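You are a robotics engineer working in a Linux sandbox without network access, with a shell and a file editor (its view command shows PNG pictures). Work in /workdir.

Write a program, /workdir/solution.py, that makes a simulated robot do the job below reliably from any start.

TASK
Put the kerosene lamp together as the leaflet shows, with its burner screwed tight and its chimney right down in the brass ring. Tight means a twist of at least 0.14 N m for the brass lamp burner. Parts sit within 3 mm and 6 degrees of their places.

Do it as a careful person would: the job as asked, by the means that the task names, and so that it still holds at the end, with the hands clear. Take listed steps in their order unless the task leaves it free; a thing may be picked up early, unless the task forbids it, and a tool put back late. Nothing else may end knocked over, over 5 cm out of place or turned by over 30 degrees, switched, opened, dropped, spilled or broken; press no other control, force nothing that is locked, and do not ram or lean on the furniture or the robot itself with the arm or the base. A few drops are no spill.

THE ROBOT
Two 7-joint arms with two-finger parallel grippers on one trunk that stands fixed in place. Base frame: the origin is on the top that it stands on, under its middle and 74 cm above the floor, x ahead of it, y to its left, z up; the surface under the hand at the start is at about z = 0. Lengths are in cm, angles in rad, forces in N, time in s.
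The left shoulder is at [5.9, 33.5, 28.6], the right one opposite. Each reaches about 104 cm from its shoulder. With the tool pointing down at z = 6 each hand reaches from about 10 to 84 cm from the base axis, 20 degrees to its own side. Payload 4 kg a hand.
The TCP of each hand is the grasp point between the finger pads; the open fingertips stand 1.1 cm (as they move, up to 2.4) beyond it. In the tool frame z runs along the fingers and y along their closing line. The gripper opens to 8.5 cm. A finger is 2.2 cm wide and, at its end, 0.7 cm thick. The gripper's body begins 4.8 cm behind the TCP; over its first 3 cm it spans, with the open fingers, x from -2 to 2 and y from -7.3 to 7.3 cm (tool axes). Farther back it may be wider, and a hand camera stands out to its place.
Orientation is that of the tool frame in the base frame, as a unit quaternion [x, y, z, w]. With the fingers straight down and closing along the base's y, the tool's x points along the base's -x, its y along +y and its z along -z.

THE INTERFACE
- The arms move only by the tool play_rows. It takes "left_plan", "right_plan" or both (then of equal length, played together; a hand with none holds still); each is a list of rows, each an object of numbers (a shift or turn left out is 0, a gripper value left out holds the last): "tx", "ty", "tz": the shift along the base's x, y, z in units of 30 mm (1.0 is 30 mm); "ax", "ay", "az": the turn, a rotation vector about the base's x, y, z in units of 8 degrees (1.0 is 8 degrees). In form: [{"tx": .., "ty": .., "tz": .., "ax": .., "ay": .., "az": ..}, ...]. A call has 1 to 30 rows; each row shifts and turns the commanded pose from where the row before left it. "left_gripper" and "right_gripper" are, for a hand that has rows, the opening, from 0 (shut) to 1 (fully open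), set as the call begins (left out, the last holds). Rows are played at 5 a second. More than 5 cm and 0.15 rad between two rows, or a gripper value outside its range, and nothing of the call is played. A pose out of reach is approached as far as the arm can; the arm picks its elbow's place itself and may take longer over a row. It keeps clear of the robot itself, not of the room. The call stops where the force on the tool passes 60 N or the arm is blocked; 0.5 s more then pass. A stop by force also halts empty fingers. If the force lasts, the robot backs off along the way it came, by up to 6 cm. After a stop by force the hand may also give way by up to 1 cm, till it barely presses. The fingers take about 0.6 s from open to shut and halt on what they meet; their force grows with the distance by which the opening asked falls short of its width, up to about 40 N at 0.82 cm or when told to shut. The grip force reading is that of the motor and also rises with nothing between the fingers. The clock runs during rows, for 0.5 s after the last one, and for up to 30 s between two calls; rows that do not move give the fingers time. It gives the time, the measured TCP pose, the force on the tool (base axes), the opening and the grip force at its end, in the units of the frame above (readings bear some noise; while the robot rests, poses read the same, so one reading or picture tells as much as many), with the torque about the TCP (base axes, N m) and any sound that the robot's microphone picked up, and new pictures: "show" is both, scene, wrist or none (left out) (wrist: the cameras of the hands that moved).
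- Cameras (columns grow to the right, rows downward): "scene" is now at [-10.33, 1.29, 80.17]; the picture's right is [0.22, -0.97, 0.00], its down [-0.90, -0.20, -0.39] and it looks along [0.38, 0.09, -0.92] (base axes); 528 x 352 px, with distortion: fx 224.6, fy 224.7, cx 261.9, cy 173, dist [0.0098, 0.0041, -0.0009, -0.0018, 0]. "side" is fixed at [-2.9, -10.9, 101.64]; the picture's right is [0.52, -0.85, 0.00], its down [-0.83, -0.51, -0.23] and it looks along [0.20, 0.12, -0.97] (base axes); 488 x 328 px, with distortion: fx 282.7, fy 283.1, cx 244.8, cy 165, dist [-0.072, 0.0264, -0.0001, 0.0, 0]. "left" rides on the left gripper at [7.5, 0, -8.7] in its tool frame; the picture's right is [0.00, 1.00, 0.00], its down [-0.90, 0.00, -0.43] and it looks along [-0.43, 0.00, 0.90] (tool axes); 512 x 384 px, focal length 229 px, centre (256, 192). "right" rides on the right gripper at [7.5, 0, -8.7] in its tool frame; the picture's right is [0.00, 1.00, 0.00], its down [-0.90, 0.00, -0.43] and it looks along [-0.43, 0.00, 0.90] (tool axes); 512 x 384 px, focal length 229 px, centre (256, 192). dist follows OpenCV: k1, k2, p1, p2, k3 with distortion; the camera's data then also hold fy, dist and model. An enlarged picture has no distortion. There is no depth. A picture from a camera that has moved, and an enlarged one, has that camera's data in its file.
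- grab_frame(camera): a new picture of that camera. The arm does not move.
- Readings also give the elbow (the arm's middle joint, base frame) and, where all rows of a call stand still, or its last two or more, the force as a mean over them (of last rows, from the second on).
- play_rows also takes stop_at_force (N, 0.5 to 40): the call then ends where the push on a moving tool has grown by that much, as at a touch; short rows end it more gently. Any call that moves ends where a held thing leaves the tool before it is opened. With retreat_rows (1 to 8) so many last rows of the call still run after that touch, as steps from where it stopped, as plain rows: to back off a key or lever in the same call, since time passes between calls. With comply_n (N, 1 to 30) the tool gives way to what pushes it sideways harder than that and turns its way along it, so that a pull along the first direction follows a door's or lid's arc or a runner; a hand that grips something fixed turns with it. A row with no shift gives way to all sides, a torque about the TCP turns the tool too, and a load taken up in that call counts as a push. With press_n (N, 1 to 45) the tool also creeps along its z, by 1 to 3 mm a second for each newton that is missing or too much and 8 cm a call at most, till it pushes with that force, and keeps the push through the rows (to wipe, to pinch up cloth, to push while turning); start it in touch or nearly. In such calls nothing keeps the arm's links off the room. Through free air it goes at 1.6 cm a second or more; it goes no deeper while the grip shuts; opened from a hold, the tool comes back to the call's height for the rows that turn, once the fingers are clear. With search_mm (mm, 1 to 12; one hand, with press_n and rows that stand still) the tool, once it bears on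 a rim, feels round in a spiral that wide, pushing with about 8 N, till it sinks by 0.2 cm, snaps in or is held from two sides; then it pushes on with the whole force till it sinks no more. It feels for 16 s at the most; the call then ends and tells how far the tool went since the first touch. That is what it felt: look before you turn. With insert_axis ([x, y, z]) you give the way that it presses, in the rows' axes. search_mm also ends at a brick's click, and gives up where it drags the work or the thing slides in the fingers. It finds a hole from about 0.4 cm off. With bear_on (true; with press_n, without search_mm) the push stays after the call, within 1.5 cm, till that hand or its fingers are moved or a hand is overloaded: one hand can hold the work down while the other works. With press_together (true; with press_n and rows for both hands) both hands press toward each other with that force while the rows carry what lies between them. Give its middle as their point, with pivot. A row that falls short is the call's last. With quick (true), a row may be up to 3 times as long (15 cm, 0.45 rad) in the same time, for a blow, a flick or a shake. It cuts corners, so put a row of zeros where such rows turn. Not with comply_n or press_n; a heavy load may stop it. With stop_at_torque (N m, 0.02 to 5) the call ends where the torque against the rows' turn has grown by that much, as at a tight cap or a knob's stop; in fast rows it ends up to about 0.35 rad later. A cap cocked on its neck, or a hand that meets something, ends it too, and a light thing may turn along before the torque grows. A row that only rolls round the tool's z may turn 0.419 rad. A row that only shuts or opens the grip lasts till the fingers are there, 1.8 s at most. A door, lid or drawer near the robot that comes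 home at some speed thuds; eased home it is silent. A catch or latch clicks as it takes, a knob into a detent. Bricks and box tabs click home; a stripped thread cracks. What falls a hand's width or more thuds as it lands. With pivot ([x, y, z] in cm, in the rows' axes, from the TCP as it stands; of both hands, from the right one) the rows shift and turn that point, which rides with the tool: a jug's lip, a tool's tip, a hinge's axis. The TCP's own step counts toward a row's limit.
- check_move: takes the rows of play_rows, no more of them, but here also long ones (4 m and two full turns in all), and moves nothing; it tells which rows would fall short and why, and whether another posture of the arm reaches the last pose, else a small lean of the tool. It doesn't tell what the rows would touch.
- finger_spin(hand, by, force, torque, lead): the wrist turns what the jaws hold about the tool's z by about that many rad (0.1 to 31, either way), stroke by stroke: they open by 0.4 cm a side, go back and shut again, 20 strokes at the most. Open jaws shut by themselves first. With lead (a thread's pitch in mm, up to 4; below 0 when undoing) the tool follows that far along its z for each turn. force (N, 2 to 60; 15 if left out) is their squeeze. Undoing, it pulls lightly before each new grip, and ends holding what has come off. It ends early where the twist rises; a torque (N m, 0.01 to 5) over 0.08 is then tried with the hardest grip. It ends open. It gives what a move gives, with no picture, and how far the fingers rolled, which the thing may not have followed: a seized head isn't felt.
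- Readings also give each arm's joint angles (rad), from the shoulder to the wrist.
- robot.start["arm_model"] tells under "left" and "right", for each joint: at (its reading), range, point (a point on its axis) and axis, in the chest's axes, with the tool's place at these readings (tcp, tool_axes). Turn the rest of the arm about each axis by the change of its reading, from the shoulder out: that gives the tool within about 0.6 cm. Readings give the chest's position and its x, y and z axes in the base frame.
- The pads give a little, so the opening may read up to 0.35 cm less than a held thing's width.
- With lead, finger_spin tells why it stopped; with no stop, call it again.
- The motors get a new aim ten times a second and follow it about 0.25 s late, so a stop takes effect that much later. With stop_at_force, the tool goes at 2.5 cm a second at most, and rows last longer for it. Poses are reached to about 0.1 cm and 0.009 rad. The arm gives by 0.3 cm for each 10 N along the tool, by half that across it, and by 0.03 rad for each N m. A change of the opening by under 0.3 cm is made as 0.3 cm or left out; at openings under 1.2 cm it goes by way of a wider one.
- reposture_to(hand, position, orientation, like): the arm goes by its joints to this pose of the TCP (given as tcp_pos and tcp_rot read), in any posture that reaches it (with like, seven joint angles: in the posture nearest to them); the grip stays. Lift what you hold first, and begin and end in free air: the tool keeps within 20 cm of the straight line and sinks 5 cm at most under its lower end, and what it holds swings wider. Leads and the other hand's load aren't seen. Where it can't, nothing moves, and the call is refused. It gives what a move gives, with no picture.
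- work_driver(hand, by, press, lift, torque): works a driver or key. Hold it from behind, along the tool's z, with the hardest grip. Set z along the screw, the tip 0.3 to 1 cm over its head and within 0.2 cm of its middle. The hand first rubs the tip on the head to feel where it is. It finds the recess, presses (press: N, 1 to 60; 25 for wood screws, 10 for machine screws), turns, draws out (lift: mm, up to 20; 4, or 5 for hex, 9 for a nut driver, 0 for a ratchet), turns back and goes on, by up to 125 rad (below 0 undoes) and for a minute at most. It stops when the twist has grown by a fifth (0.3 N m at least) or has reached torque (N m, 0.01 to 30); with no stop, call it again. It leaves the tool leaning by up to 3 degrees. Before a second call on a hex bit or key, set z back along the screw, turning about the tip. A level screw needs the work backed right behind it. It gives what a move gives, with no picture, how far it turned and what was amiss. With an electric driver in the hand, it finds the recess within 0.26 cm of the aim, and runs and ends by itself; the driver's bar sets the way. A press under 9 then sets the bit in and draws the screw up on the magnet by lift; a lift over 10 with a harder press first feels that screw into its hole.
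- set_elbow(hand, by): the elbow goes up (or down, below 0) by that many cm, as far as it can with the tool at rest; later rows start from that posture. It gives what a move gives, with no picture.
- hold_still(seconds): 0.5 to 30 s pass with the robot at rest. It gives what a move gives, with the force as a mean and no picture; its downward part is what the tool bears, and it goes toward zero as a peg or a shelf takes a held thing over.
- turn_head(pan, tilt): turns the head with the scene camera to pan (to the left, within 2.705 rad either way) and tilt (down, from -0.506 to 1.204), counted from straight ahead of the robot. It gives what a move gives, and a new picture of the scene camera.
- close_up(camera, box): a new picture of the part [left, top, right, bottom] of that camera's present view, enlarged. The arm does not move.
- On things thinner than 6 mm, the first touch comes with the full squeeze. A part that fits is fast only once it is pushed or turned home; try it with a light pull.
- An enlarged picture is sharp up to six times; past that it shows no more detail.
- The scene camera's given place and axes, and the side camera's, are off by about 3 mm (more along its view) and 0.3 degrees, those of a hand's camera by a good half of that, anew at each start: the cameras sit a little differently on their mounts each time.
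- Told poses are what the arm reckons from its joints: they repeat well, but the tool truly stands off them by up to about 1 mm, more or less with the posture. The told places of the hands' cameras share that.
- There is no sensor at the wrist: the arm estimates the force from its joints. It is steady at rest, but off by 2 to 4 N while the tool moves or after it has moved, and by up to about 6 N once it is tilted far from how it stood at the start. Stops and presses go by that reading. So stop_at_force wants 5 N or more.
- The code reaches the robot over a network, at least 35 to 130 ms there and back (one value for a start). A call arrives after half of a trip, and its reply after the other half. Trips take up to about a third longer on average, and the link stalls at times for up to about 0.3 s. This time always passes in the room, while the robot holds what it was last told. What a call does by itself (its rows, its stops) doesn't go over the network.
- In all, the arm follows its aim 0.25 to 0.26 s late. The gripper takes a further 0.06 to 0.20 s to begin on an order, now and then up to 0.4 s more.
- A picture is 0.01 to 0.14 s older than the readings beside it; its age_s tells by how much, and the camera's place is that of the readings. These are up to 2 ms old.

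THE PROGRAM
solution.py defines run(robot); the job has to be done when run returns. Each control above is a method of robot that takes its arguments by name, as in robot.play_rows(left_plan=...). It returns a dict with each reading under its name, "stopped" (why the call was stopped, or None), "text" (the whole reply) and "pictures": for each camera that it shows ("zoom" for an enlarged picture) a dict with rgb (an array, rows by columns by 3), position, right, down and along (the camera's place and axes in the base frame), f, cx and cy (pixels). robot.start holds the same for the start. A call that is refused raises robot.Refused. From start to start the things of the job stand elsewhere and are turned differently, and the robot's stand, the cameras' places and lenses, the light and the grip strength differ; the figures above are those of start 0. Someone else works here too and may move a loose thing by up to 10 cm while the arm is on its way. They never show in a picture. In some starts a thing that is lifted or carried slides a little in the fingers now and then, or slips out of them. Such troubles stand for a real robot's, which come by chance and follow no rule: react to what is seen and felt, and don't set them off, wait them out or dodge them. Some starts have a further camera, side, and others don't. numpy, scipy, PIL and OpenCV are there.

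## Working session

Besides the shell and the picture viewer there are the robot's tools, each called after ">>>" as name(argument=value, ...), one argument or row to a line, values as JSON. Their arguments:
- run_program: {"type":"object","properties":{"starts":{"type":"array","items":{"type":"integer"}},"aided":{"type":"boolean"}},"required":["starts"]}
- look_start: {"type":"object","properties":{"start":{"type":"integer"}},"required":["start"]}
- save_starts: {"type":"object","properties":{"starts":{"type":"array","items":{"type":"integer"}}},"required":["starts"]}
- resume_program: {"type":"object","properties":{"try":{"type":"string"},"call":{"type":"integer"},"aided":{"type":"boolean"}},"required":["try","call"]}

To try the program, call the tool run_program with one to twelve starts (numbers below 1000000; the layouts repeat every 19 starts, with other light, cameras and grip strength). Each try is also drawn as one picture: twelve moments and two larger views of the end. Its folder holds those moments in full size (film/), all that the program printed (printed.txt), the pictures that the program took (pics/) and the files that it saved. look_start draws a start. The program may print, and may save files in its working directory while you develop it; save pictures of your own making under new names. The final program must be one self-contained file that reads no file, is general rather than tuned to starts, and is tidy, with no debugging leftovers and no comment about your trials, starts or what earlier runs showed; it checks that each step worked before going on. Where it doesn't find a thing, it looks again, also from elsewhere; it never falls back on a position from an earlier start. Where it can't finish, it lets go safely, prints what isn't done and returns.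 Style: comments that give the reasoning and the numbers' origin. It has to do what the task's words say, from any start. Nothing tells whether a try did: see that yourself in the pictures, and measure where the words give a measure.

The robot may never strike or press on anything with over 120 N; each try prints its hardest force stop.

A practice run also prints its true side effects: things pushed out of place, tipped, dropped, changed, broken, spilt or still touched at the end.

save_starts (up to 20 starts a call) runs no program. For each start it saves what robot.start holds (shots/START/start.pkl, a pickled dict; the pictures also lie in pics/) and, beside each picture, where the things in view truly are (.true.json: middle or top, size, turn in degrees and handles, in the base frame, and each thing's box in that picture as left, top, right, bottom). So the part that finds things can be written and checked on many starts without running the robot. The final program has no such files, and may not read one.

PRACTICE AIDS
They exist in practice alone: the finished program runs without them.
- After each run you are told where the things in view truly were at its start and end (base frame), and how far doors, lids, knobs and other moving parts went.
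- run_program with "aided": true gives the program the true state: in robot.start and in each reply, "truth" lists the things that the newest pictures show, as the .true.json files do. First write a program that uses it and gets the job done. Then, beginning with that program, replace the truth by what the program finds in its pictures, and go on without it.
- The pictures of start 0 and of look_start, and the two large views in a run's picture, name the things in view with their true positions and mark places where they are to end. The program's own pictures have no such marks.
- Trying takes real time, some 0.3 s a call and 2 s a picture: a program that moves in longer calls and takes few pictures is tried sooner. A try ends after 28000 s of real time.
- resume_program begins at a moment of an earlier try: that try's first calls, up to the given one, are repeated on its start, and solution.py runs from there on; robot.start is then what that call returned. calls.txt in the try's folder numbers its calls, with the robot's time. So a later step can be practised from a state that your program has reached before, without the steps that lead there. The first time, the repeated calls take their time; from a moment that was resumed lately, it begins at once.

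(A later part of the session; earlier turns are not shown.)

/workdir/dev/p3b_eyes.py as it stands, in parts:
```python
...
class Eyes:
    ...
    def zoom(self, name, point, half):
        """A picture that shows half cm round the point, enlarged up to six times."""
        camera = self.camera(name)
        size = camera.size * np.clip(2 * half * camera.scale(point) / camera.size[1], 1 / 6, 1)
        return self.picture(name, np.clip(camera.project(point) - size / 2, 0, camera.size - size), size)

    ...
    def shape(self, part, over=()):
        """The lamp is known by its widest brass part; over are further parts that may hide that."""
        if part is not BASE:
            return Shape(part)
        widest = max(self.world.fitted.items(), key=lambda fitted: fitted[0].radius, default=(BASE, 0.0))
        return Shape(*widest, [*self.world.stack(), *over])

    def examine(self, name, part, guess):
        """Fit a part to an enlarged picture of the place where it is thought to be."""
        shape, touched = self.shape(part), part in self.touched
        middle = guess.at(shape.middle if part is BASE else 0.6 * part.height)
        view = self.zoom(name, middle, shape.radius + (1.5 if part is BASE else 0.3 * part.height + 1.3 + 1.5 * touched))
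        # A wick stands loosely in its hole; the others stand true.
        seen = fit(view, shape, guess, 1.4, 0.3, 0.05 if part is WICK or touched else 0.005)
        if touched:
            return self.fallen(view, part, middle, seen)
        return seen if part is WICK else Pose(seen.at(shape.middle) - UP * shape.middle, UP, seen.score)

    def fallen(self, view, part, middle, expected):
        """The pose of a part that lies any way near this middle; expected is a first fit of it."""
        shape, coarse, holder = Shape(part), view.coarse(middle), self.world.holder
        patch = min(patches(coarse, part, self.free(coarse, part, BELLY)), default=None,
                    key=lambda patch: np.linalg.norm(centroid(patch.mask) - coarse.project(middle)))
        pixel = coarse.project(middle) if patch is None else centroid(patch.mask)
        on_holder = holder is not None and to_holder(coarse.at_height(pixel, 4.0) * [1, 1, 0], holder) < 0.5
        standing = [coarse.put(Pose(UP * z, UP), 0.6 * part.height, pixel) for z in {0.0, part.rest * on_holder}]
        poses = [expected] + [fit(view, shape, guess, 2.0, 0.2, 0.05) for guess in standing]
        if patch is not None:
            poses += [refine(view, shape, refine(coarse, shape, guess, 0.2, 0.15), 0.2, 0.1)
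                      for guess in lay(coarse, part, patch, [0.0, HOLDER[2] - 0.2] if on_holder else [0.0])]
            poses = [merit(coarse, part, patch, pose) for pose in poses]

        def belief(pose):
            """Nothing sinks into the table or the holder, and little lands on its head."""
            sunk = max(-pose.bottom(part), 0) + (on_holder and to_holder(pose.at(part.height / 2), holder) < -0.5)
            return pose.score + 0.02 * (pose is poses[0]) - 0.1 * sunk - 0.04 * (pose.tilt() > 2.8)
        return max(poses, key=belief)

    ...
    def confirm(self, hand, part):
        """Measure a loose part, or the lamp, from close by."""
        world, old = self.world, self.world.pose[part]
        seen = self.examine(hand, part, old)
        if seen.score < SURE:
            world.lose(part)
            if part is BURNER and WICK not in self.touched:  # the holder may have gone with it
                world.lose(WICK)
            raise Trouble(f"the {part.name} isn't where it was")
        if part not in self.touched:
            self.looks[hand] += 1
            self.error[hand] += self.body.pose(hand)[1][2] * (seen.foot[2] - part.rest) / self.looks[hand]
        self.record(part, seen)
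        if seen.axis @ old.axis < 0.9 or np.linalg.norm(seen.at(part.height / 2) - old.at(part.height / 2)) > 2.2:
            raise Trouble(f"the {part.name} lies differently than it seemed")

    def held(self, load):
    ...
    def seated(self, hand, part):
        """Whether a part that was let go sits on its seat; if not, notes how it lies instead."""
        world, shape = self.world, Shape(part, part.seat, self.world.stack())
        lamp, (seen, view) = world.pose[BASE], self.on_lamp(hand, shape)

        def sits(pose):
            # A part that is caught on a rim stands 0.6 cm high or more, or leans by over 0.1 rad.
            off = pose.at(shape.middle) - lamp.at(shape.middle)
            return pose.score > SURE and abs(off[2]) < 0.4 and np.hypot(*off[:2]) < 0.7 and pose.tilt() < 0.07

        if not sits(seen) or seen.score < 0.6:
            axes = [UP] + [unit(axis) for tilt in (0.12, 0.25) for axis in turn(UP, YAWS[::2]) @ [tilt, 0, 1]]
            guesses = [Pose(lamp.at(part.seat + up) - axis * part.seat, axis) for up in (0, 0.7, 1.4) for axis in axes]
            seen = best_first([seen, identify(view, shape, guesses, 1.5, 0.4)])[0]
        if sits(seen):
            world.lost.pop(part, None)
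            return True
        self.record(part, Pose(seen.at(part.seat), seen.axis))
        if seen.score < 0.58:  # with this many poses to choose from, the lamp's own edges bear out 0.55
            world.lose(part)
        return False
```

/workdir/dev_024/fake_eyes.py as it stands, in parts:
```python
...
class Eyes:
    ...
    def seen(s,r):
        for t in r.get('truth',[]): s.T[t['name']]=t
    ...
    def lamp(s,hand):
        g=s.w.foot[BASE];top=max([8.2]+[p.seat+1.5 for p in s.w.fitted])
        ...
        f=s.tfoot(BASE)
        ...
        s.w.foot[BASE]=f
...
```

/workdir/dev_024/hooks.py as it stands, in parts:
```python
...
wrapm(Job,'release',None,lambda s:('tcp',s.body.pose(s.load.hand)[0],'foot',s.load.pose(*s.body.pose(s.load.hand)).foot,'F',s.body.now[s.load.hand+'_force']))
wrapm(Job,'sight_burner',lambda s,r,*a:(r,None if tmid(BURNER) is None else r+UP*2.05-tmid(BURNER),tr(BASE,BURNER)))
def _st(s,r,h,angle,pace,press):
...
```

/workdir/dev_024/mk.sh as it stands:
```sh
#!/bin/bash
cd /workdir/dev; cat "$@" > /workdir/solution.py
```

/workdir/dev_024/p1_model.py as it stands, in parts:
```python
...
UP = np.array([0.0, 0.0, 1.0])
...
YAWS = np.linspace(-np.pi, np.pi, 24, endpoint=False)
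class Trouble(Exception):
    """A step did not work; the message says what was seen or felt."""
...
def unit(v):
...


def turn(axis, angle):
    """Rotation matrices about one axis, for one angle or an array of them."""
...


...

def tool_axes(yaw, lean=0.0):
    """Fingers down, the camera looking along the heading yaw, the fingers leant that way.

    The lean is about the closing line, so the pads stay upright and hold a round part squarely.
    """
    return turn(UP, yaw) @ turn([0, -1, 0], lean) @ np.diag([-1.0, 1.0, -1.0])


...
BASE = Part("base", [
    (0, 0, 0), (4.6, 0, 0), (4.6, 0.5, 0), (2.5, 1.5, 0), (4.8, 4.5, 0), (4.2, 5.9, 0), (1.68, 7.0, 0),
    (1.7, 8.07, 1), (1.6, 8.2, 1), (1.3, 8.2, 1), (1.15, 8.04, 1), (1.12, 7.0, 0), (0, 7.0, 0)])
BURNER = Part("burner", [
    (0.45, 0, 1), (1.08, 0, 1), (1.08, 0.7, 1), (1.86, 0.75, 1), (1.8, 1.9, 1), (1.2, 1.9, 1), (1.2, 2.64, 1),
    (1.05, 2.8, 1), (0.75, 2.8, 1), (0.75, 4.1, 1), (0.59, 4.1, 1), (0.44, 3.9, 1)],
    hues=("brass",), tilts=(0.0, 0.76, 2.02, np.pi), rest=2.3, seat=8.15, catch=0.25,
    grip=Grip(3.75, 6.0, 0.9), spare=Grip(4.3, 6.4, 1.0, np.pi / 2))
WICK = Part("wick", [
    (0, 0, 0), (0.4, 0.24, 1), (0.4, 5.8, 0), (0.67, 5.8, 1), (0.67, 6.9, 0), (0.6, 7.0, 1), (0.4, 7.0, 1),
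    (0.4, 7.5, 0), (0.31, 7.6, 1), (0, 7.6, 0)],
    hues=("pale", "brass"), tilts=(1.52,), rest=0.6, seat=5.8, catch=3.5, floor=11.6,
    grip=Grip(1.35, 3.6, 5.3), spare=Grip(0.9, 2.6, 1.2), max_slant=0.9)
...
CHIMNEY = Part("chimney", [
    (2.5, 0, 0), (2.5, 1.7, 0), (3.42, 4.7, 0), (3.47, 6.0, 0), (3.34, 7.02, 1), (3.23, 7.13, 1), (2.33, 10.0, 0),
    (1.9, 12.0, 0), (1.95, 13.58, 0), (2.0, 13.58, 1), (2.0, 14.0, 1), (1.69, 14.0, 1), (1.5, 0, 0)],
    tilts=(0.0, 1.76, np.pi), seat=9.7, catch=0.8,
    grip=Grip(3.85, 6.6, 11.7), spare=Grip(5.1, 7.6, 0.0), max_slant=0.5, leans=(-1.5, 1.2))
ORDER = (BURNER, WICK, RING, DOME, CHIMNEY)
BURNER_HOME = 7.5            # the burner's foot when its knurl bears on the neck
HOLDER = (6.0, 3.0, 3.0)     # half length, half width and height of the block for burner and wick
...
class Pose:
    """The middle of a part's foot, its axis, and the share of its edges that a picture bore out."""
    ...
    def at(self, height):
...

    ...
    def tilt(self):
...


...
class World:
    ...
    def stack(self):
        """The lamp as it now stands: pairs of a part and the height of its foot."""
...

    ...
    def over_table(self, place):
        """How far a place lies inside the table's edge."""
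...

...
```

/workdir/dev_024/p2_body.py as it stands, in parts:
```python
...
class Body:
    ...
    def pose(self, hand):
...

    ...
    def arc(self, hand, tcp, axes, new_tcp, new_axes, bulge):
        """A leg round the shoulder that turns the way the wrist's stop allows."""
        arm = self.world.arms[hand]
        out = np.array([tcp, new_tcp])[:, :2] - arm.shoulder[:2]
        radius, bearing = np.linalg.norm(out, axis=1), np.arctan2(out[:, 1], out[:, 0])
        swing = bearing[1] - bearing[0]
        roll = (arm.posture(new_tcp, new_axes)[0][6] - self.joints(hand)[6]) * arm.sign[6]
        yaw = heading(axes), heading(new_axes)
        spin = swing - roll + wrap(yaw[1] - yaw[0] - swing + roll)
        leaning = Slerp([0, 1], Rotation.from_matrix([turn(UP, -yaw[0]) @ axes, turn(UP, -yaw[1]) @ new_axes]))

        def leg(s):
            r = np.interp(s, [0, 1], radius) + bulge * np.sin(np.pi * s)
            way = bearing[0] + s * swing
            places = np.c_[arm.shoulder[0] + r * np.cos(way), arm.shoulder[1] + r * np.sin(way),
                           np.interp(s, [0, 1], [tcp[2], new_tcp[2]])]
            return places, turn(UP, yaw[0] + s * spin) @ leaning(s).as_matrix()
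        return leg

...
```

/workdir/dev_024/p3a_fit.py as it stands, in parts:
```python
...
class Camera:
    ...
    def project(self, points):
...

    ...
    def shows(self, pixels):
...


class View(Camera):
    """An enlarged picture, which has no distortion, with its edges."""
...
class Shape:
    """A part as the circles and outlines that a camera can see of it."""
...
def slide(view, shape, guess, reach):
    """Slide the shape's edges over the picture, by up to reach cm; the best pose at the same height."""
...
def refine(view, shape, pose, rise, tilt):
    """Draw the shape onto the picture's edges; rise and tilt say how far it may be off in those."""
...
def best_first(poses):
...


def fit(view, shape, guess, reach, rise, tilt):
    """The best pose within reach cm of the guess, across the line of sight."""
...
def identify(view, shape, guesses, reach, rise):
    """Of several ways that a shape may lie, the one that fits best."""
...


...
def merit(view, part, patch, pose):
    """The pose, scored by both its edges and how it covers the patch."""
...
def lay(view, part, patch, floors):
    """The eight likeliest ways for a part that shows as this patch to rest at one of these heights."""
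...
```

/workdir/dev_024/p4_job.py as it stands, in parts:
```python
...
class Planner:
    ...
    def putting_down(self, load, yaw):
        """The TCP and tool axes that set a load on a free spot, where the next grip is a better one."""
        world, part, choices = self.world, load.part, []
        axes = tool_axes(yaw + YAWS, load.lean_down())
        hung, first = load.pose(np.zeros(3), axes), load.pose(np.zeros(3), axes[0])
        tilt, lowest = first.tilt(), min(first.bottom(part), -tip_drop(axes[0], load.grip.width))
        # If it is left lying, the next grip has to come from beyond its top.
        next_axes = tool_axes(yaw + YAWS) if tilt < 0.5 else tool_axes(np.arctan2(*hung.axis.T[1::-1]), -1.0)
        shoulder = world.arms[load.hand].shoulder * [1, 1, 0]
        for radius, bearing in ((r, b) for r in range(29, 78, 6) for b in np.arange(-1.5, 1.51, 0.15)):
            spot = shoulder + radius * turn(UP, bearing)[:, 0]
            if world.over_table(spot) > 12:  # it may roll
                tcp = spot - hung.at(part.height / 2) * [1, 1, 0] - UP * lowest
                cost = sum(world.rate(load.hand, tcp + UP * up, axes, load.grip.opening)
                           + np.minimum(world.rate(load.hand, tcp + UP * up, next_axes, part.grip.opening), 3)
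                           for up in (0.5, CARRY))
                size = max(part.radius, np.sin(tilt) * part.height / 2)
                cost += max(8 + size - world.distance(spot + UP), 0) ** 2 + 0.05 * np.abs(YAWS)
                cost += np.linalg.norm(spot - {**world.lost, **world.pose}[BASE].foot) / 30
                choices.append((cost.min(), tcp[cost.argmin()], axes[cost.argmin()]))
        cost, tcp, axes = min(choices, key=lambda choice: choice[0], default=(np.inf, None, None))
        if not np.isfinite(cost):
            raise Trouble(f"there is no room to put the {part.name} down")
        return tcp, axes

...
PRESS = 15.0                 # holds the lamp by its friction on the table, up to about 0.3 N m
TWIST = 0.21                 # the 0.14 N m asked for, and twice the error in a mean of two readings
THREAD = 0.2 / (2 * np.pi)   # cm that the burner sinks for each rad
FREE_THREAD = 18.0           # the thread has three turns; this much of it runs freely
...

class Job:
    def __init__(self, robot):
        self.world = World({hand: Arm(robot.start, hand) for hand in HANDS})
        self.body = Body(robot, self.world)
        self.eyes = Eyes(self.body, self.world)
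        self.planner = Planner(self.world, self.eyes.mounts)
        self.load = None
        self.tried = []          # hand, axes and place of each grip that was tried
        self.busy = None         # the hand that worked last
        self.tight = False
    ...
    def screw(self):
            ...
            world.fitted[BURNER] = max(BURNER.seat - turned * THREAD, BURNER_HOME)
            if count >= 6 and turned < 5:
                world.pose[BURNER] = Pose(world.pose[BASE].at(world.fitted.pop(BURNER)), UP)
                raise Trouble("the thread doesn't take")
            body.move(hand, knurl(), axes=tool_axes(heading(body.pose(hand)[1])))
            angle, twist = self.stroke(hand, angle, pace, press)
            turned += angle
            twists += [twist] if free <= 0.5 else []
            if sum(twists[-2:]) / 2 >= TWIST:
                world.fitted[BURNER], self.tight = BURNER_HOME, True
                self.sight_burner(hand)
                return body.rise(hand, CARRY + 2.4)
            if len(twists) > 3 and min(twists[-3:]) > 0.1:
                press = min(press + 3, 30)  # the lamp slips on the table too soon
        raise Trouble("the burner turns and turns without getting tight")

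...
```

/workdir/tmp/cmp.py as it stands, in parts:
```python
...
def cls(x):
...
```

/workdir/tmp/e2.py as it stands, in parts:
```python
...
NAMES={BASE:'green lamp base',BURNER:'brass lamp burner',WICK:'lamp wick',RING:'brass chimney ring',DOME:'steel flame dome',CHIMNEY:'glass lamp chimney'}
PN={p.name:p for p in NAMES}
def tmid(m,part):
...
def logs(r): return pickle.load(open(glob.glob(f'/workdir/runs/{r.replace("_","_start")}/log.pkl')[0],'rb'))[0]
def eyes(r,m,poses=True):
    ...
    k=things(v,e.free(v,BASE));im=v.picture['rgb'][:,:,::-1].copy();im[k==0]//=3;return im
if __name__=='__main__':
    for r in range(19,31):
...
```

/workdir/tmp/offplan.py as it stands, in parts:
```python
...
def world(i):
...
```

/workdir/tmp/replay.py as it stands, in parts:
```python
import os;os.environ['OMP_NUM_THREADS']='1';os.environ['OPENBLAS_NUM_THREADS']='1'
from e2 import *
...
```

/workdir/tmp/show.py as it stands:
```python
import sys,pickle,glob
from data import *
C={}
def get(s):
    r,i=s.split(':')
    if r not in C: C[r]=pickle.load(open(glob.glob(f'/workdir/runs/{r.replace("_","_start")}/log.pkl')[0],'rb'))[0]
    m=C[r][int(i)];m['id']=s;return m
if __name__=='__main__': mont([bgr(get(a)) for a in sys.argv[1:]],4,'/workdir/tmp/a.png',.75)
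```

```bash
cd /workdir; python3 - <<'E'
p='dev/p3b_eyes.py';s=open(p).read()
old="""        if patch is not None:
            poses += [refine(view, shape, refine(coarse, shape, guess, 0.2, 0.15), 0.2, 0.1)
                      for guess in lay(coarse, part, patch, [0.0, HOLDER[2] - 0.2] if on_holder else [0.0])]
            poses = [merit(coarse, part, patch, pose) for pose in poses]
"""
new="""        if patch is not None:
            guesses = lay(coarse, part, patch, [0.0, HOLDER[2] - 0.2] if on_holder else [0.0])
            if BASE in self.world.pose:  # it may also hang askew on the lamp
                askew = [merit(coarse, part, patch, Pose(self.world.pose[BASE].at(part.seat + 1), axis))
                         for axis in leaning(0.15, 0.35, 0.55)]
                guesses += [slide(coarse, shape, pose, 1.2) for pose in best_first(askew)[:4] if pose.score > 0.25]
            poses += [refine(view, shape, refine(coarse, shape, guess, 0.2, 0.15), 0.2, 0.1) for guess in guesses]
            poses = [merit(coarse, part, patch, pose) for pose in poses]
"""
assert old in s;s=s.replace(old,new)
old="""            axes = [UP] + [unit(axis) for tilt in (0.12, 0.25) for axis in turn(UP, YAWS[::2]) @ [tilt, 0, 1]]
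            guesses = [Pose(lamp.at(part.seat + up) - axis * part.seat, axis) for up in (0, 0.7, 1.4) for axis in axes]
"""
new="""            guesses = [Pose(lamp.at(part.seat + up) - axis * part.seat, axis)
                       for up in (0, 0.7, 1.4) for axis in (UP, *leaning(0.12, 0.25)[::2])]
"""
assert old in s;s=s.replace(old,new)
open(p,'w').write(s)
p='dev/p1_model.py';s=open(p).read()
old='''def tool_axes('''
new='''def leaning(*tilts):
    """Axes that lean all ways round, by each of these angles."""
    return np.concatenate([turn(UP, YAWS) @ [np.sin(tilt), 0, np.cos(tilt)] for tilt in tilts])


def tool_axes('''
s=s.replace(old,new,1);open(p,'w').write(s)
p='dev/p2_body.py';s=open(p).read()
s=s.replace("        leaning = Slerp(","        tipping = Slerp(").replace("@ leaning(s).as_matrix()","@ tipping(s).as_matrix()");open(p,'w').write(s)
E
grep -n "leaning" dev/p*.py; cd tmp; python3 replay.py rp3.pkl; python3 cmp.py rp2.pkl rp3.pkl
```

```text
dev/p1_model.py:51:def leaning(*tilts):
dev/p3b_eyes.py:152:                         for axis in leaning(0.15, 0.35, 0.55)]
dev/p3b_eyes.py:284:                       for up in (0, 0.7, 1.4) for axis in (UP, *leaning(0.12, 0.25)[::2])]
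440
Counter({'none': 206, 'good': 187, 'miss': 27, 'FALSE': 15, 'weak': 5}) median err 0.28 mean score 0.721
Counter({'none': 204, 'good': 199, 'miss': 22, 'FALSE': 10, 'weak': 5}) median err 0.29 mean score 0.723
024_32:75 chimney scene survey true 32 | FALSE 0.58 e11.5 t151 -> good 0.70 e0.3 t26
024_32:77 chimney left survey true 32 | none 0.45 e14.9 t159 -> good 0.47 e1.1 t31
024_32:82 chimney left survey true 32 | miss 0.43 e23.1 t99 -> good 0.67 e0.2 t33
024_32:83 chimney scene survey true 32 | FALSE 0.58 e11.6 t151 -> good 0.89 e0.5 t32
024_32:90 chimney right survey true 32 | miss 0.45 e22.9 t102 -> good 0.80 e0.3 t32
024_32:91 chimney right survey true 32 | miss 0.44 e22.6 t101 -> good 0.81 e0.3 t32
024_32:92 chimney scene survey true 32 | FALSE 0.57 e11.6 t151 -> good 0.88 e0.5 t32
024_32:99 chimney right survey true 32 | miss 0.44 e23.0 t102 -> good 0.80 e0.4 t32
024_32:100 chimney right survey true 32 | miss 0.43 e22.4 t103 -> good 0.80 e0.4 t32
024_32:101 chimney scene survey true 32 | FALSE 0.58 e11.6 t151 -> good 0.88 e0.5 t32
024_32:103 chimney left survey true 32 | none 0.45 e14.9 t157 -> good 0.48 e1.0 t31
024_32:108 chimney scene survey true 32 | FALSE 0.58 e11.6 t151 -> good 0.88 e0.5 t32
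```

```bash
cd /workdir; for d in runs/022_* runs/024_*; do echo -n "$(basename $d) "; grep -h "stroke -> asked 0\.[2345]" $d/trace.txt | awk '{printf "%s/%s ", $11, $15}'; echo; done
```

```text
022_start19 0.06/10.12 0.31/10.24 0.25/9.75 
022_start20 0.02/10.73 0.14/10.64 0.23/10.72 0.18/10.56 0.30/9.99 0.17/10.10 0.28/9.55 0.40/9.70 
022_start21 0.02/10.77 0.17/10.67 0.16/10.49 0.42/10.18 0.31/9.95 
022_start22 0.07/10.78 0.16/10.68 0.31/10.69 0.32/10.60 
022_start23 -0.08/10.01 0.09/10.02 0.23/10.08 0.26/10.09 
022_start24 0.19/10.58 0.17/10.59 0.29/10.09 0.30/9.95 
022_start25 0.08/10.80 0.25/10.69 0.23/10.41 
022_start31 0.03/10.77 0.13/10.74 0.25/10.70 0.27/10.59 
022_start32 0.01/10.73 0.13/10.63 0.26/10.80 0.35/10.58 
022_start33 0.03/10.70 0.05/10.58 0.22/10.76 0.23/10.63 
022_start35 0.03/10.68 0.20/10.74 0.26/10.67 
022_start36 0.01/10.41 0.07/10.41 -0.05/9.98 0.04/9.98 0.30/10.03 0.36/10.08 
024_start20 0.02/10.72 0.10/10.75 0.24/10.58 0.24/10.52 
024_start21 0.14/10.68 0.21/10.50 0.21/10.28 
024_start23 0.02/10.30 0.13/10.50 0.13/10.00 -0.04/9.87 0.01/9.89 0.14/10.00 0.21/10.24 0.17/9.98 0.19/9.67 0.14/9.48 0.24/9.46 0.26/10.15 0.26/9.47 
024_start24 0.15/10.62 0.26/10.57 0.22/10.26 
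024_start26 0.01/9.74 -0.08/9.74 0.03/9.96 0.10/9.89 0.25/10.21 0.24/9.88 
024_start27 0.13/10.61 0.25/10.65 0.26/10.23 
024_start28 0.03/10.80 0.16/10.60 0.14/10.22 0.02/10.22 0.22/10.27 0.28/10.15 
024_start29 0.04/10.14 0.06/10.64 0.05/10.16 0.01/10.23 0.04/10.03 -0.01/10.49 0.02/9.91 0.23/10.10 0.27/9.96 
024_start30 0.11/10.20 0.23/10.45 0.24/10.15 
024_start32 0.03/10.76 0.12/10.72 0.24/10.68 0.28/10.62 
024_start34 0.09/10.58 0.24/10.62 0.21/10.22 
024_start37 0.13/10.46 0.29/10.38 
```

```bash
cd /workdir; python3 - <<'E'
p='dev/p4_job.py';s=open(p).read()
def rep(a,b):
    global s
    assert s.count(a)==1,a
    s=s.replace(a,b)
rep("""TWIST = 0.21                 # the 0.14 N m asked for, and twice the error in a mean of two readings
""","""TWIST = 0.14                 # N m, as the task asks
TWIST_ERROR = 0.05           # of one reading, as the torque is only estimated from the joints
""")
rep("""class Job:
""",'''def is_tight(twists):
    """Whether the last two or more twists, on average, pass the mark by twice the error of that mean."""
    return any(np.mean(twists[-n:]) >= TWIST + 2 * TWIST_ERROR / np.sqrt(n) for n in range(2, len(twists) + 1))


class Job:
''')
rep("if sum(twists[-2:]) / 2 >= TWIST:","if is_tight(twists):")
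rep("""            if len(twists) > 3 and min(twists[-3:]) > 0.1:
                press = min(press + 3, 30)  # the lamp slips on the table too soon
""","""            if len(twists) > 4 and min(twists[-4:]) > 0.1:  # the lamp slips on the table too soon
                press = min(press + 3, 24)
""")
rep("""            if world.over_table(spot) > 12:  # it may roll
""","""            margin = world.over_table(spot)  # a part that topples may roll some 20 cm
            if margin > 12:
""")
rep("""                cost += np.linalg.norm(spot - {**world.lost, **world.pose}[BASE].foot) / 30
""","""                cost += np.linalg.norm(spot - {**world.lost, **world.pose}[BASE].foot) / 30 + max(30 - margin, 0) / 4
""")
open(p,'w').write(s)
p='dev/p3b_eyes.py';s=open(p).read()
rep("""        if seen.axis @ old.axis < 0.9 or np.linalg.norm(seen.at(part.height / 2) - old.at(part.height / 2)) > 2.2:
            raise Trouble(f"the {part.name} lies differently than it seemed")
""","""        shift = np.linalg.norm(seen.at(part.height / 2) - old.at(part.height / 2))
        swing = np.arccos(np.clip(seen.axis @ old.axis, -1, 1))
        if shift > 2.2 or swing > 0.45:  # more than the grip that was chosen allows for
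            raise Trouble(f"the {part.name} lies {shift:.1f} cm and {swing:.1f} rad off how it seemed")
""")
rep("""        view = self.zoom(name, middle, shape.radius + (1.5 if part is BASE else 0.3 * part.height + 1.3 + 1.5 * touched))
""","""        margin = 1.5 if part is BASE else 0.3 * part.height + 1.3 + 1.5 * touched
        view = self.zoom(name, middle, shape.radius + margin)
""")
open(p,'w').write(s)
E
cat dev/cfg.py; dev/mk.sh p1_model.py p2_body.py p3a_fit.py p3b_eyes.py p4_job.py; awk 'length>120{print FILENAME": "FNR}' solution.py; python3 -m pyflakes solution.py 2>&1 | head; python3 -c "import solution"; dev/mk.sh p1_model.py p2_body.py p3a_fit.py p3b_eyes.py p4_job.py hooks.py cfg.py upsets.py
```

```text
SEED=1
python3.13: No module named pyflakes
```

>>> run_program(
  starts=[23,24,26,32],
  aided=true,
)

```text
start 23: the program ran to its end; ended at 390 s after 235 calls; force stops 0; side effects: none; picture: runs/025_start23/film.png
truly, at the start (base frame, cm): green lamp base middle [22.1, 9.8, 4.1], turned 38.0 degrees; lamp wick middle [21.5, 28.6, 4.4], turned -119.0 degrees; brass chimney ring middle [19.7, -11.8, 1.0], turned 111.0 degrees; steel flame dome middle [38.1, 28.4, 1.6], turned 124.0 degrees; glass lamp chimney middle [28.9, -25.4, 7.0], turned -49.0 degrees; brass lamp burner middle [24.4, 33.8, 4.4], turned -119.0 degrees; leaflet middle [53.6, 16.4, 13.3], turned -88.0 degrees; wooden parts holder middle [23.0, 31.2, 1.5], turned -119.0 degrees
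truly, at the end (base frame, cm): green lamp base middle [22.0, 10.2, 4.1], turned 31.0 degrees; lamp wick middle [23.5, 11.0, 9.6], turned -31.0 degrees; brass chimney ring middle [23.5, 11.1, 10.4], turned 113.0 degrees; steel flame dome middle [23.5, 11.0, 11.3], turned -86.0 degrees; glass lamp chimney middle [23.5, 11.0, 16.7], turned -49.0 degrees; brass lamp burner middle [23.5, 11.1, 9.6], turned -126.0 degrees; wooden parts holder middle [23.0, 31.2, 1.5], turned -119.0 degrees; leaflet middle [53.6, 16.4, 13.3], turned -88.0 degrees
upsets [('base', 'dome'), ('holder', 'burner'), ('sloppy', 'dome'), ('sloppy', 'wick')]
burner: the burner isn't where it was
ring: the ring isn't where it was
dome: the base isn't where it was
The lamp is put together, and its burner is tight.
twists [0.01, 0.24, 0.28] t 390.2 cpu 12

start 24: the program ran to its end; ended at 411 s after 238 calls; force stops 0; side effects: none; picture: runs/025_start24/film.png
truly, at the start (base frame, cm): green lamp base middle [22.3, -10.5, 4.1], turned -68.0 degrees; lamp wick middle [22.2, 24.3, 4.4], turned -109.0 degrees; brass chimney ring middle [25.9, -28.5, 1.0], turned 25.0 degrees; steel flame dome middle [34.9, 2.9, 1.6], turned 154.0 degrees; glass lamp chimney middle [37.4, -30.5, 7.0], turned 106.0 degrees; brass lamp burner middle [24.2, 29.9, 4.4], turned -109.0 degrees; leaflet middle [50.8, -1.7, 13.3], turned -94.0 degrees
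truly, at the end (base frame, cm): green lamp base middle [22.3, -10.5, 4.1], turned -70.0 degrees; lamp wick middle [23.0, -12.0, 9.6], turned -111.0 degrees; brass chimney ring middle [23.0, -12.1, 10.4], turned -124.0 degrees; steel flame dome middle [22.9, -12.1, 11.3], turned 150.0 degrees; glass lamp chimney middle [23.0, -12.1, 16.7], turned 105.0 degrees; brass lamp burner middle [22.9, -12.1, 9.6], turned -115.0 degrees; wooden parts holder middle [23.2, 27.1, 1.5], turned -109.0 degrees
upsets [('base', 'ring'), ('holder', 'wick'), ('sloppy', 'dome'), ('sloppy', 'ring')]
wick: the wick isn't where it was
ring: the base isn't where it was
ring: the ring doesn't sit on its seat
The lamp is put together, and its burner is tight.
twists [0.1, 0.3, 0.22] t 410.8 cpu 13

start 26: the program ran to its end; ended at 597 s after 353 calls; force stops 0; side effects: none; picture: runs/025_start26/film.png
truly, at the start (base frame, cm): green lamp base middle [27.9, 24.8, 4.1], turned 50.0 degrees; lamp wick middle [36.1, 40.2, 4.4], turned -97.0 degrees; brass chimney ring middle [7.2, -14.2, 1.0], turned 77.0 degrees; steel flame dome middle [18.6, 12.1, 1.6], turned 126.0 degrees; glass lamp chimney middle [28.7, -23.9, 7.0], turned 118.0 degrees; brass lamp burner middle [36.8, 46.1, 4.4], turned -97.0 degrees; leaflet middle [51.4, 10.2, 13.3], turned -102.0 degrees; wooden parts holder middle [36.5, 43.2, 1.5], turned -97.0 degrees
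truly, at the end (base frame, cm): green lamp base middle [27.7, 25.2, 4.1], turned 44.0 degrees; lamp wick middle [28.9, 26.5, 9.6], turned -93.0 degrees; brass chimney ring middle [29.0, 26.4, 10.4], turned 163.0 degrees; steel flame dome middle [28.9, 26.4, 11.3], turned 47.0 degrees; glass lamp chimney middle [29.1, 26.4, 16.7], turned -43.0 degrees; brass lamp burner middle [29.0, 26.4, 9.6], turned -97.0 degrees; leaflet middle [51.4, 10.2, 13.3], turned -102.0 degrees; wooden parts holder middle [36.5, 43.2, 1.5], turned -97.0 degrees
upsets [('base', 'dome'), ('holder', 'burner'), ('sloppy', 'chimney'), ('sloppy', 'ring')]
burner: the burner isn't where it was
ring: the ring doesn't sit on its seat
ring: the ring isn't where it was
ring: the ring isn't where it was
ring: the ring has swung in the fingers
dome: the base isn't where it was
chimney: the chimney doesn't sit on its seat
chimney: the chimney lies 1.2 cm and 0.5 rad off how it seemed
The lamp is put together, and its burner is tight.
twists [-0.09, -0.03, 0.1, 0.26, 0.23] t 597.0 cpu 30

start 32: the program ran to its end; ended at 388 s after 240 calls; force stops 0; side effects: none; picture: runs/025_start32/film.png
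truly, at the start (base frame, cm): green lamp base middle [21.9, -0.8, 4.1], turned 10.0 degrees; lamp wick middle [25.1, 22.6, 4.4], turned -123.0 degrees; brass chimney ring middle [9.2, -22.9, 1.0], turned -25.0 degrees; steel flame dome middle [35.8, 2.9, 1.6], turned 113.0 degrees; glass lamp chimney middle [25.1, -29.5, 7.0], turned 11.0 degrees; brass lamp burner middle [28.3, 27.6, 4.4], turned -123.0 degrees; leaflet middle [53.8, 6.1, 13.3], turned -80.0 degrees
truly, at the end (base frame, cm): green lamp base middle [22.1, -0.4, 4.1], turned 0.0 degrees; lamp wick middle [14.5, -6.8, 0.6], turned -84.0 degrees; brass chimney ring middle [23.8, -0.3, 10.4], turned -24.0 degrees; steel flame dome middle [23.8, -0.3, 11.3], turned 117.0 degrees; glass lamp chimney middle [23.9, -0.4, 16.7], turned -3.0 degrees; brass lamp burner middle [23.8, -0.4, 9.6], turned -132.0 degrees; wooden parts holder middle [26.7, 25.1, 1.5], turned -123.0 degrees; leaflet middle [53.8, 6.1, 13.3], turned -80.0 degrees
upsets [('base', 'chimney'), ('holder', 'wick'), ('sloppy', 'chimney'), ('sloppy', 'wick')]
wick: the wick isn't where it was
chimney: the base isn't where it was
chimney: the chimney doesn't sit on its seat
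The lamp is put together, and its burner is tight.
twists [0.04, 0.13, 0.24, 0.28] t 388.1 cpu 14
```

```bash
cd /workdir; cut -c1-220 runs/025_start32/trace.txt | sed -n '/picking -> (.wick/,$p' | head -70
```

```text
112 179.9 p33    picking -> ('wick', 'right', 'yaw -1.83 lean 0.00', True, '')
114 186.6 p34     examine -> right wick 0.12 foot [22.35 23.01  0.61] tilt 0.8 ERR [-2.77  0.46  0.01] ttilt 0 guess 0.65
114 186.6 p34     TROUBLE in confirm the wick isn't where it was
114 186.6 p34   withdraw 
115 188.0 p34    park ('right',)
116 194.5 p34    park ('right', np.float64(-0.0))
118 195.5 p35    examine -> scene wick 0.20 foot [23.05 21.51  0.61] tilt 2.1 ERR [-2.15 -1.18  0.01] ttilt 0 guess 0.65
124 195.5 p41    tiles -> ('scene', 6)
125 195.5 p42    examine -> scene wick 0.64 foot [25.21 22.76  0.61] tilt 0.7 ERR [0.08 0.13 0.01] ttilt 0 guess 0.58
125 195.5 p42    picking -> ('wick', 'right', 'yaw -1.83 lean 0.00', True, '')
127 203.4 p43     examine -> right wick 0.63 foot [25.23 22.62  0.67] tilt 0.4 ERR [ 0.12 -0.    0.07] ttilt 0 guess 0.64
130 207.4 p44     examine -> right wick 0.65 foot [25.23 22.61  0.67] tilt 0.3 ERR [ 0.11 -0.01  0.07] ttilt 0 guess 0.63
134 213.5 p44   pick -> ('gap', 1.33)
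136 216.2 p45    held -> wick 0.78 foot [23.04 -2.83 15.46] tilt 1.3 ERR [ 0.12 -0.03 -0.04] ttilt 1 off [-0.01 -0.05 -0.04] gap 1.33
137 216.2 p46     examine -> right base 0.71 foot [23.86 -0.37  0.  ] tilt 0.0 ERR [0.16 0.03 0.  ] ttilt 0 guess 0.82
140 224.6 p47     on_lamp -> base 0.59 foot [23.86 -0.34 -0.04] tilt 0.3 ERR [ 0.15  0.04 -0.04] ttilt 0
140 224.6 p47    lamp_under -> True
140 224.6 p47    UPSET ('sloppy', 'wick')
140 224.6 p47      by [0.17 0.23 0.  ] 5.504620490738786
143 227.6 p47    release ('tcp', array([24.02, -0.  , 19.45]), 'foot', array([24.15, -0.17, 11.59]), 'F', [1.7, 1.2, 0.9])
146 229.9 p48     on_lamp -> base 0.49 foot [23.69 -0.15 -0.08] tilt 1.8 ERR [-0.    0.32 -0.08] ttilt 0
146 229.9 p48    seated -> (True, array([-9.3, -6.4, -9. ]), [('wick', [14.5, -6.8, 0.6], 87, -84.0)])
146 229.9 p48    picking -> ('ring', 'left', 'yaw -2.09 lean 0.30', True, '')
150 243.7 p49     examine -> left ring 0.85 foot [  9.23 -22.85   0.2 ] tilt 0.0 ERR [0.03 0.05 0.15] ttilt 0 guess 0.78
153 250.3 p50     examine -> left ring 0.74 foot [  9.25 -22.89   0.04] tilt 0.0 ERR [ 0.05  0.01 -0.01] ttilt 0 guess 0.85
157 257.0 p50   pick -> ('gap', 5.66)
159 259.8 p51    held -> ring 0.66 foot [22.6  -2.67 15.48] tilt 0.1 ERR [-0.    0.03  0.03] ttilt 0 off [ 0.01 -0.02  0.04] gap 5.66
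160 259.8 p52     examine -> left base 0.79 foot [23.81 -0.35  0.09] tilt 0.0 ERR [0.01 0.05 0.09] ttilt 0 guess 0.71
162 267.3 p52    stopped: stopped in row 27 (left hand): the force on the tool changed by as much as was asked; the 
162 267.3 p52    release ('tcp', array([23.89, -0.19, 11.77]), 'foot', array([23.77, -0.42,  9.44]), 'F', [0.3, 0.5, 0.8])
165 269.6 p53     on_lamp -> base 0.73 foot [23.77 -0.39 -0.01] tilt 0.1 ERR [-0.03  0.   -0.01] ttilt 0
165 269.6 p53    seated -> (True, array([0.  , 0.  , 0.05]), [('ring', [23.8, -0.4, 10.4], 0, -25.0)])
165 269.6 p53    picking -> ('dome', 'left', 'yaw -2.88 lean 0.00', True, '')
167 274.5 p54     examine -> left dome 0.72 foot [35.87  2.96  0.05] tilt 0.0 ERR [0.07 0.06 0.05] ttilt 0 guess 0.73
170 280.7 p55     examine -> left dome 0.72 foot [35.87  2.94  0.01] tilt 0.0 ERR [0.07 0.04 0.01] ttilt 0 guess 0.72
174 287.0 p55   pick -> ('gap', 3.15)
176 290.8 p56    held -> dome 0.83 foot [19.79 -1.48 15.51] tilt 0.5 ERR [0.01 0.02 0.01] ttilt 0 off [ 0.01 -0.01  0.06] gap 3.15
177 290.8 p57     examine -> left base 0.91 foot [23.81 -0.38 -0.02] tilt 0.0 ERR [ 0.01  0.02 -0.02] ttilt 0 guess 0.79
180 296.6 p58     on_lamp -> base 0.55 foot [23.81 -0.38 -0.02] tilt 0.1 ERR [-0.    0.02 -0.02] ttilt 0
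180 296.6 p58    lamp_under -> True
180 296.6 p58    release ('tcp', array([23.78, -0.33, 13.93]), 'foot', array([23.79, -0.35, 10.99]), 'F', [1.0, -0.7, 0.0])
183 299.0 p59     on_lamp -> base 0.91 foot [23.75 -0.33  0.05] tilt 0.2 ERR [-0.04  0.07  0.05] ttilt 0
183 299.0 p59    seated -> (True, array([-0.1,  0. ,  0. ]), [('dome', [23.7, -0.4, 11.3], 0, 117.0)])
183 299.0 p59    picking -> ('chimney', 'right', 'yaw -2.88 lean 0.09', True, '')
185 302.0 p60     examine -> right chimney 0.83 foot [ 25.1  -29.55  -0.01] tilt 0.0 ERR [ 0.   -0.05 -0.01] ttilt 0 guess 0.84
188 304.9 p61     examine -> right chimney 0.83 foot [ 25.11 -29.54  -0.01] tilt 0.0 ERR [ 0.01 -0.04 -0.01] ttilt 0 guess 0.83
192 311.7 p61   pick -> ('gap', 3.84)
192 311.7 p61   UPSET ('base', 'chimney')
195 321.2 p62    held -> chimney 0.78 foot [24.33  3.41 15.42] tilt 0.7 ERR [ 0.03 -0.08 -0.08] ttilt 1 off [ 0.01 -0.    0.03] gap 3.84
196 321.2 p63     examine -> right base 0.09 foot [30.15  6.03 -0.02] tilt 0.0 ERR [ 6.35  6.43 -0.02] ttilt 0 guess 0.91
196 321.2 p63     TROUBLE in confirm the base isn't where it was
196 321.2 p63   withdraw 
197 322.4 p63    park ('right',)
198 327.2 p63    park ('left', np.float64(0.0))
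201 331.0 p64    examine -> scene base 0.10 foot [31.  5.  0.] tilt 0.0 ERR [7.2 5.4 0. ] ttilt 0 guess 0.91
207 331.0 p70    tiles -> ('scene', 6)
208 331.0 p71    examine -> scene base 0.89 foot [24.1  -0.21 -0.34] tilt 0.0 ERR [ 0.3   0.19 -0.34] ttilt 0 guess 0.78
210 336.6 p72    held -> chimney 0.75 foot [18.28 -0.12 15.53] tilt 0.5 ERR [ 0.03  0.04 -0.07] ttilt 1 off [0.01 0.02 0.01] gap 3.84
211 336.6 p73     examine -> right base 0.90 foot [23.84 -0.43 -0.12] tilt 0.0 ERR [ 0.04 -0.03 -0.12] ttilt 0 guess 0.89
213 344.2 p73    stopped: stopped in row 25 (right hand): the force on the tool changed by as much as was asked; the
213 344.2 p73    UPSET ('sloppy', 'chimney')
213 344.2 p73      by [-0.4  0.4  0. ] 1.8
216 347.0 p73    release ('tcp', array([23.57,  0.05, 25.23]), 'foot', array([23.45,  0.02, 11.29]), 'F', [0.4, 0.3, 3.7])
219 349.8 p74     on_lamp -> base 0.09 foot [24.21 -1.02 -0.04] tilt 0.0 ERR [ 0.4  -0.63 -0.04] ttilt 0
219 349.8 p74    seated -> (False, array([ 3.2, -2.3,  0.1]), [('chimney', [27.0, -2.7, 16.8], 36, 3.0)])
219 349.8 p74    TROUBLE in set_on_lamp the chimney doesn't sit on its seat
219 349.8 p74   withdraw 
219 349.8 p74    park ('right',)
220 354.4 p74    park ('right', np.float64(-0.0))
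222 355.4 p75    examine -> scene chimney 0.67 foot [23.88 -0.51 10.86] tilt 33.6 ERR [ 0.18  0.16 -0.11] ttilt 36 guess 0.00
```

```bash
cd /workdir/tmp; cat > seat.py <<'E'
import os;os.environ['OMP_NUM_THREADS']='1';os.environ['OPENBLAS_NUM_THREADS']='1'
from e2 import *
from multiprocessing import Pool
cv2.setNumThreads(1)
def check(r,m,part,fitted):
    e=eyes(r,m);e.world.fitted=fitted;v=View(m['pic']);e.zoom=lambda *a:v;e.touched={part}
    got={}
    import sys
    def tr(frame,ev,arg):
        if frame.f_code.co_name=='seated':
            def loc(frame,ev,arg):
                if ev=='return': got.update(frame.f_locals)
                return loc
            return loc
    sys.settrace(tr);ok=e.seated(m['cam'],part);sys.settrace(None)
    return ok,got['seen'].score
def one(r):
    L=logs(r);out=[]
    for i,m in enumerate(L):
        tag=[t for t in m['tag'] if t[0]=='seated']
        if not tag or 'lost' not in m: continue
        part=PN[tag[-1][1][1]];off=tmid(m,part)-tmid(m,BASE)+UP*(4.1-part.seat-part.height/2)
        true=abs(off[2])<.3 and np.hypot(*off[:2])<.5 and m['truth'][NAMES[part]]['tilt']<5
        fitted={PN[k]:z for k,z in m['fitted'].items()}
        out.append((f'{r}:{i}',part.name,true,*check(r,m,part,dict(fitted))))
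        if true and part is not CHIMNEY:
            fitted[part]=BURNER_HOME if part is BURNER else part.seat;n=ORDER[ORDER.index(part)+1]
            out.append((f'{r}:{i}+',n.name,False,*check(r,m,n,fitted)))
    return out
if __name__=='__main__':
    R=[f.split('/')[-2].replace('start','') for f in sorted(glob.glob('/workdir/runs/02[0-9]_*/log.pkl'))]
    O=[]
    with Pool(2) as P:
        for o in P.imap_unordered(one,R): O+=o
    pickle.dump(O,open('seat.pkl','wb'))
    for p in ORDER:
        P=sorted((x[4],x[3],x[0]) for x in O if x[1]==p.name and x[2]);N=sorted(((x[4],x[3],x[0]) for x in O if x[1]==p.name and not x[2]),reverse=True)
        print(p.name,'pos',len(P),'refused',sum(not x[1] for x in P),'median %.2f'%P[len(P)//2][0],['%.2f %s %s'%x for x in P[:5]])
        print('     neg',len(N),'accepted',sum(x[1] for x in N),['%.2f %s %s'%x for x in N if x[1]][:8])
E
time python3 seat.py; python3 show.py 025_32:47 025_32:48 025_32:53 025_32:59
```

```text
burner pos 28 refused 0 median 0.72 ['0.63 True 022_19:18', '0.64 True 022_23:18', '0.65 True 024_23:29', '0.65 True 025_23:29', '0.65 True 024_30:31']
     neg 1 accepted 0 []
wick pos 27 refused 3 median 0.82 ['0.65 True 022_25:38', '0.73 True 022_32:39', '0.74 True 022_24:39', '0.74 True 024_24:47', '0.74 True 024_28:62']
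     neg 29 accepted 1 ['0.50 True 025_32:48']
ring pos 28 refused 2 median 0.85 ['0.73 True 025_32:53', '0.74 True 024_32:53', '0.76 True 024_37:64', '0.76 True 022_32:44', '0.80 True 022_24:44']
     neg 35 accepted 0 []
dome pos 27 refused 4 median 0.90 ['0.81 True 024_30:77', '0.81 True 025_26:106', '0.83 True 024_26:78', '0.84 True 025_24:73', '0.84 True 022_25:49']
     neg 28 accepted 0 []
chimney pos 24 refused 2 median 0.83 ['0.80 True 025_32:80', '0.81 True 024_30:94', '0.81 True 022_22:90', '0.81 True 025_23:85', '0.81 True 024_34:77']
     neg 32 accepted 0 []
real	0m54.135s
user	1m41.462s
sys	0m3.327s
```

View /workdir/tmp/a.png

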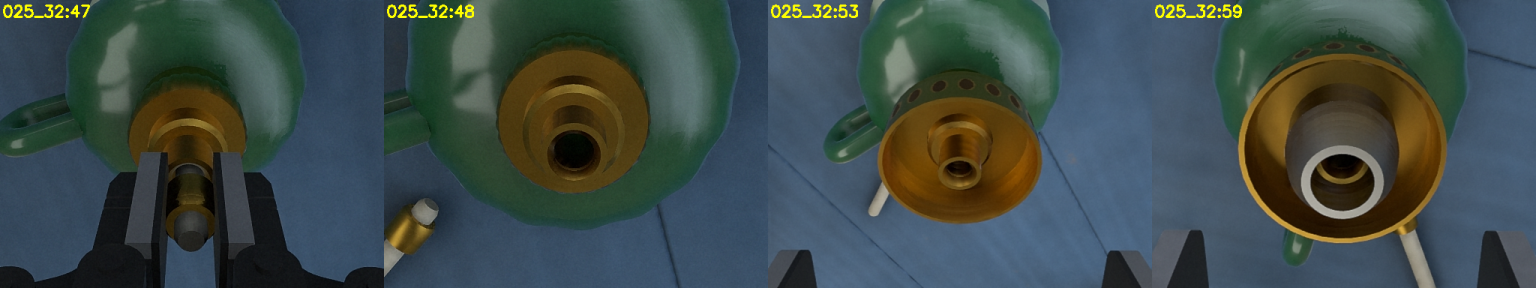

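```bash
cd /workdir/tmp; cat > seat2.py <<'E'
import os;os.environ['OMP_NUM_THREADS']='1';os.environ['OPENBLAS_NUM_THREADS']='1'
from e2 import *
from multiprocessing import Pool
cv2.setNumThreads(1)
def check(r,m):
    e=eyes(r,m);w=e.world;w.fitted={BURNER:BURNER_HOME};v=View(m['pic']);e.zoom=lambda *a:v
    lamp=w.pose[BASE];b=fit(v,e.shape(BASE,[(WICK,WICK.seat)]),lamp,1.0,.3,.005);lamp=w.pose[BASE]=Pose(b.at(9.5)-UP*9.5,UP)
    shape=Shape(WICK,WICK.seat,w.stack());seen=fit(v,shape,lamp,.6,.3,.03)
    def sits(pose):
        off = pose.at(shape.middle) - lamp.at(shape.middle)
        return abs(off[2]) < 0.4 and np.hypot(*off[:2]) < 0.7 and pose.tilt() < 0.07
    if not sits(seen) or seen.score<.6:
        guesses = [Pose(lamp.at(WICK.seat + up) - axis * WICK.seat, axis) for up in (0, 0.7, 1.4) for axis in (UP, *leaning(0.12, 0.25)[::2])]
        seen = best_first([seen, identify(v, shape, guesses, 1.5, 0.4)])[0]
    px=v.project(seen.at(WICK.seat+WICK.height))
    if not v.shows(px): return None
    c=cv2.getRectSubPix(v.rgb,(9,9),tuple(map(float,px))).mean((0,1))+8
    return seen.score,sits(seen),-np.diff(np.log(c)),(c.mean())/(np.median(v.rgb.mean(2))+8)
def one(r):
    L=logs(r);out=[];sb=[i for i,m in enumerate(L) if m['tag'] and m['tag'][-1][0]=='sight_burner' and 'lost' in m]
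    for i,m in enumerate(L):
        tag=[t for t in m['tag'] if t[0]=='seated']
        if 'lost' not in m: continue
        if tag and tag[-1][1][1]=='wick': out.append((f'{r}:{i}',np.linalg.norm((tmid(m,WICK)-tmid(m,BASE))[:2])<1,check(r,m)))
        elif i in sb[-3:] or tag and tag[-1][1][1]=='burner' and 'burner' not in m['fitted']: out.append((f'{r}:{i}',False,check(r,m)))
    return out
if __name__=='__main__':
    R=[f.split('/')[-2].replace('start','') for f in sorted(glob.glob('/workdir/runs/02[0-9]_*/log.pkl'))]
    O=[]
    with Pool(2) as P:
        for o in P.imap_unordered(one,R): O+=[x for x in o if x[2]]
    for t in (True,False):
        X=sorted((x for x in O if x[1]==t),key=lambda x:x[2][0]*(1 if t else -1));print(t,len(X))
        for x in X[:28]: print('  ',x[0],'%.2f'%x[2][0],x[2][1],x[2][2],'%.2f'%x[2][3])
E
time python3 seat2.py
```

```text
True 27
   022_25:38 0.65 True [0.   0.07] 2.04
   024_28:62 0.73 True [0.01 0.07] 2.18
   022_32:39 0.73 True [0.   0.07] 1.96
   024_24:47 0.73 True [0.06 0.1 ] 1.95
   022_24:39 0.74 True [0.05 0.1 ] 2.04
   024_29:67 0.75 True [0.08 0.1 ] 2.32
   025_24:47 0.76 True [0.06 0.1 ] 2.02
   022_19:38 0.76 True [0.07 0.08] 2.06
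   022_23:39 0.80 True [0.03 0.08] 1.96
   022_33:41 0.82 True [-0.02  0.05] 1.98
   024_32:48 0.82 True [-0.    0.06] 2.28
   022_36:39 0.82 True [-0.09  0.01] 2.21
   024_21:59 0.82 True [0.05 0.05] 2.11
   025_23:49 0.82 True [0.02 0.08] 2.21
   025_26:51 0.82 True [0.04 0.1 ] 2.12
   022_20:43 0.82 True [0.01 0.06] 2.19
   024_20:60 0.83 True [0.01 0.07] 2.34
   024_23:64 0.83 True [0.03 0.09] 2.07
   022_35:38 0.83 True [0.02 0.07] 1.94
   024_34:61 0.84 True [0.02 0.08] 1.97
   024_30:61 0.84 True [0.01 0.06] 2.21
   022_22:47 0.85 True [0.   0.05] 2.09
   022_21:40 0.85 True [0.04 0.05] 1.93
   024_26:52 0.86 True [0.04 0.09] 2.16
   024_37:59 0.86 True [0.01 0.07] 2.22
   022_31:40 0.87 True [0.02 0.06] 1.98
   024_27:66 0.89 True [0.01 0.08] 2.24
False 114
   024_21:53 0.55 False [0.23 0.84] 1.38
   022_31:32 0.54 False [0.22 0.81] 1.30
   022_31:33 0.54 False [0.43 0.92] 0.36
   022_19:32 0.54 False [0.43 0.83] 0.42
   022_19:30 0.54 False [0.54 0.72] 0.38
   025_32:31 0.54 False [0.43 0.48] 0.35
   025_23:41 0.53 False [0.55 0.82] 0.37
   024_37:52 0.53 False [0.52 0.86] 0.37
   024_30:45 0.53 False [0.23 0.8 ] 1.32
   022_21:34 0.53 False [0.4  0.91] 0.32
   022_23:31 0.52 False [0.49 0.89] 0.37
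   022_35:32 0.52 False [0.24 0.86] 1.18
   024_37:51 0.52 False [0.39 0.93] 0.50
   024_30:43 0.52 False [0.41 0.89] 0.49
   022_33:33 0.52 False [0.18 0.8 ] 1.56
   022_33:34 0.52 False [0.18 0.8 ] 1.59
   022_23:33 0.52 False [0.23 0.84] 1.35
   022_25:30 0.52 False [0.21 0.83] 1.43
   022_19:31 0.51 False [0.29 0.83] 1.36
   024_30:44 0.51 False [0.24 0.79] 1.62
   022_21:33 0.51 False [0.23 0.83] 1.15
   025_32:32 0.51 False [0.21 0.81] 1.55
   022_31:34 0.51 False [0.22 0.81] 1.25
   024_28:24 0.51 False [0.23 0.63] 0.19
   022_25:31 0.51 False [0.21 0.82] 1.40
   024_26:46 0.51 False [0.42 0.49] 0.27
   022_21:32 0.51 False [0.26 0.87] 0.97
   025_23:43 0.50 False [0.24 0.84] 1.24
real	0m23.837s
user	0m44.777s
sys	0m1.590s
```

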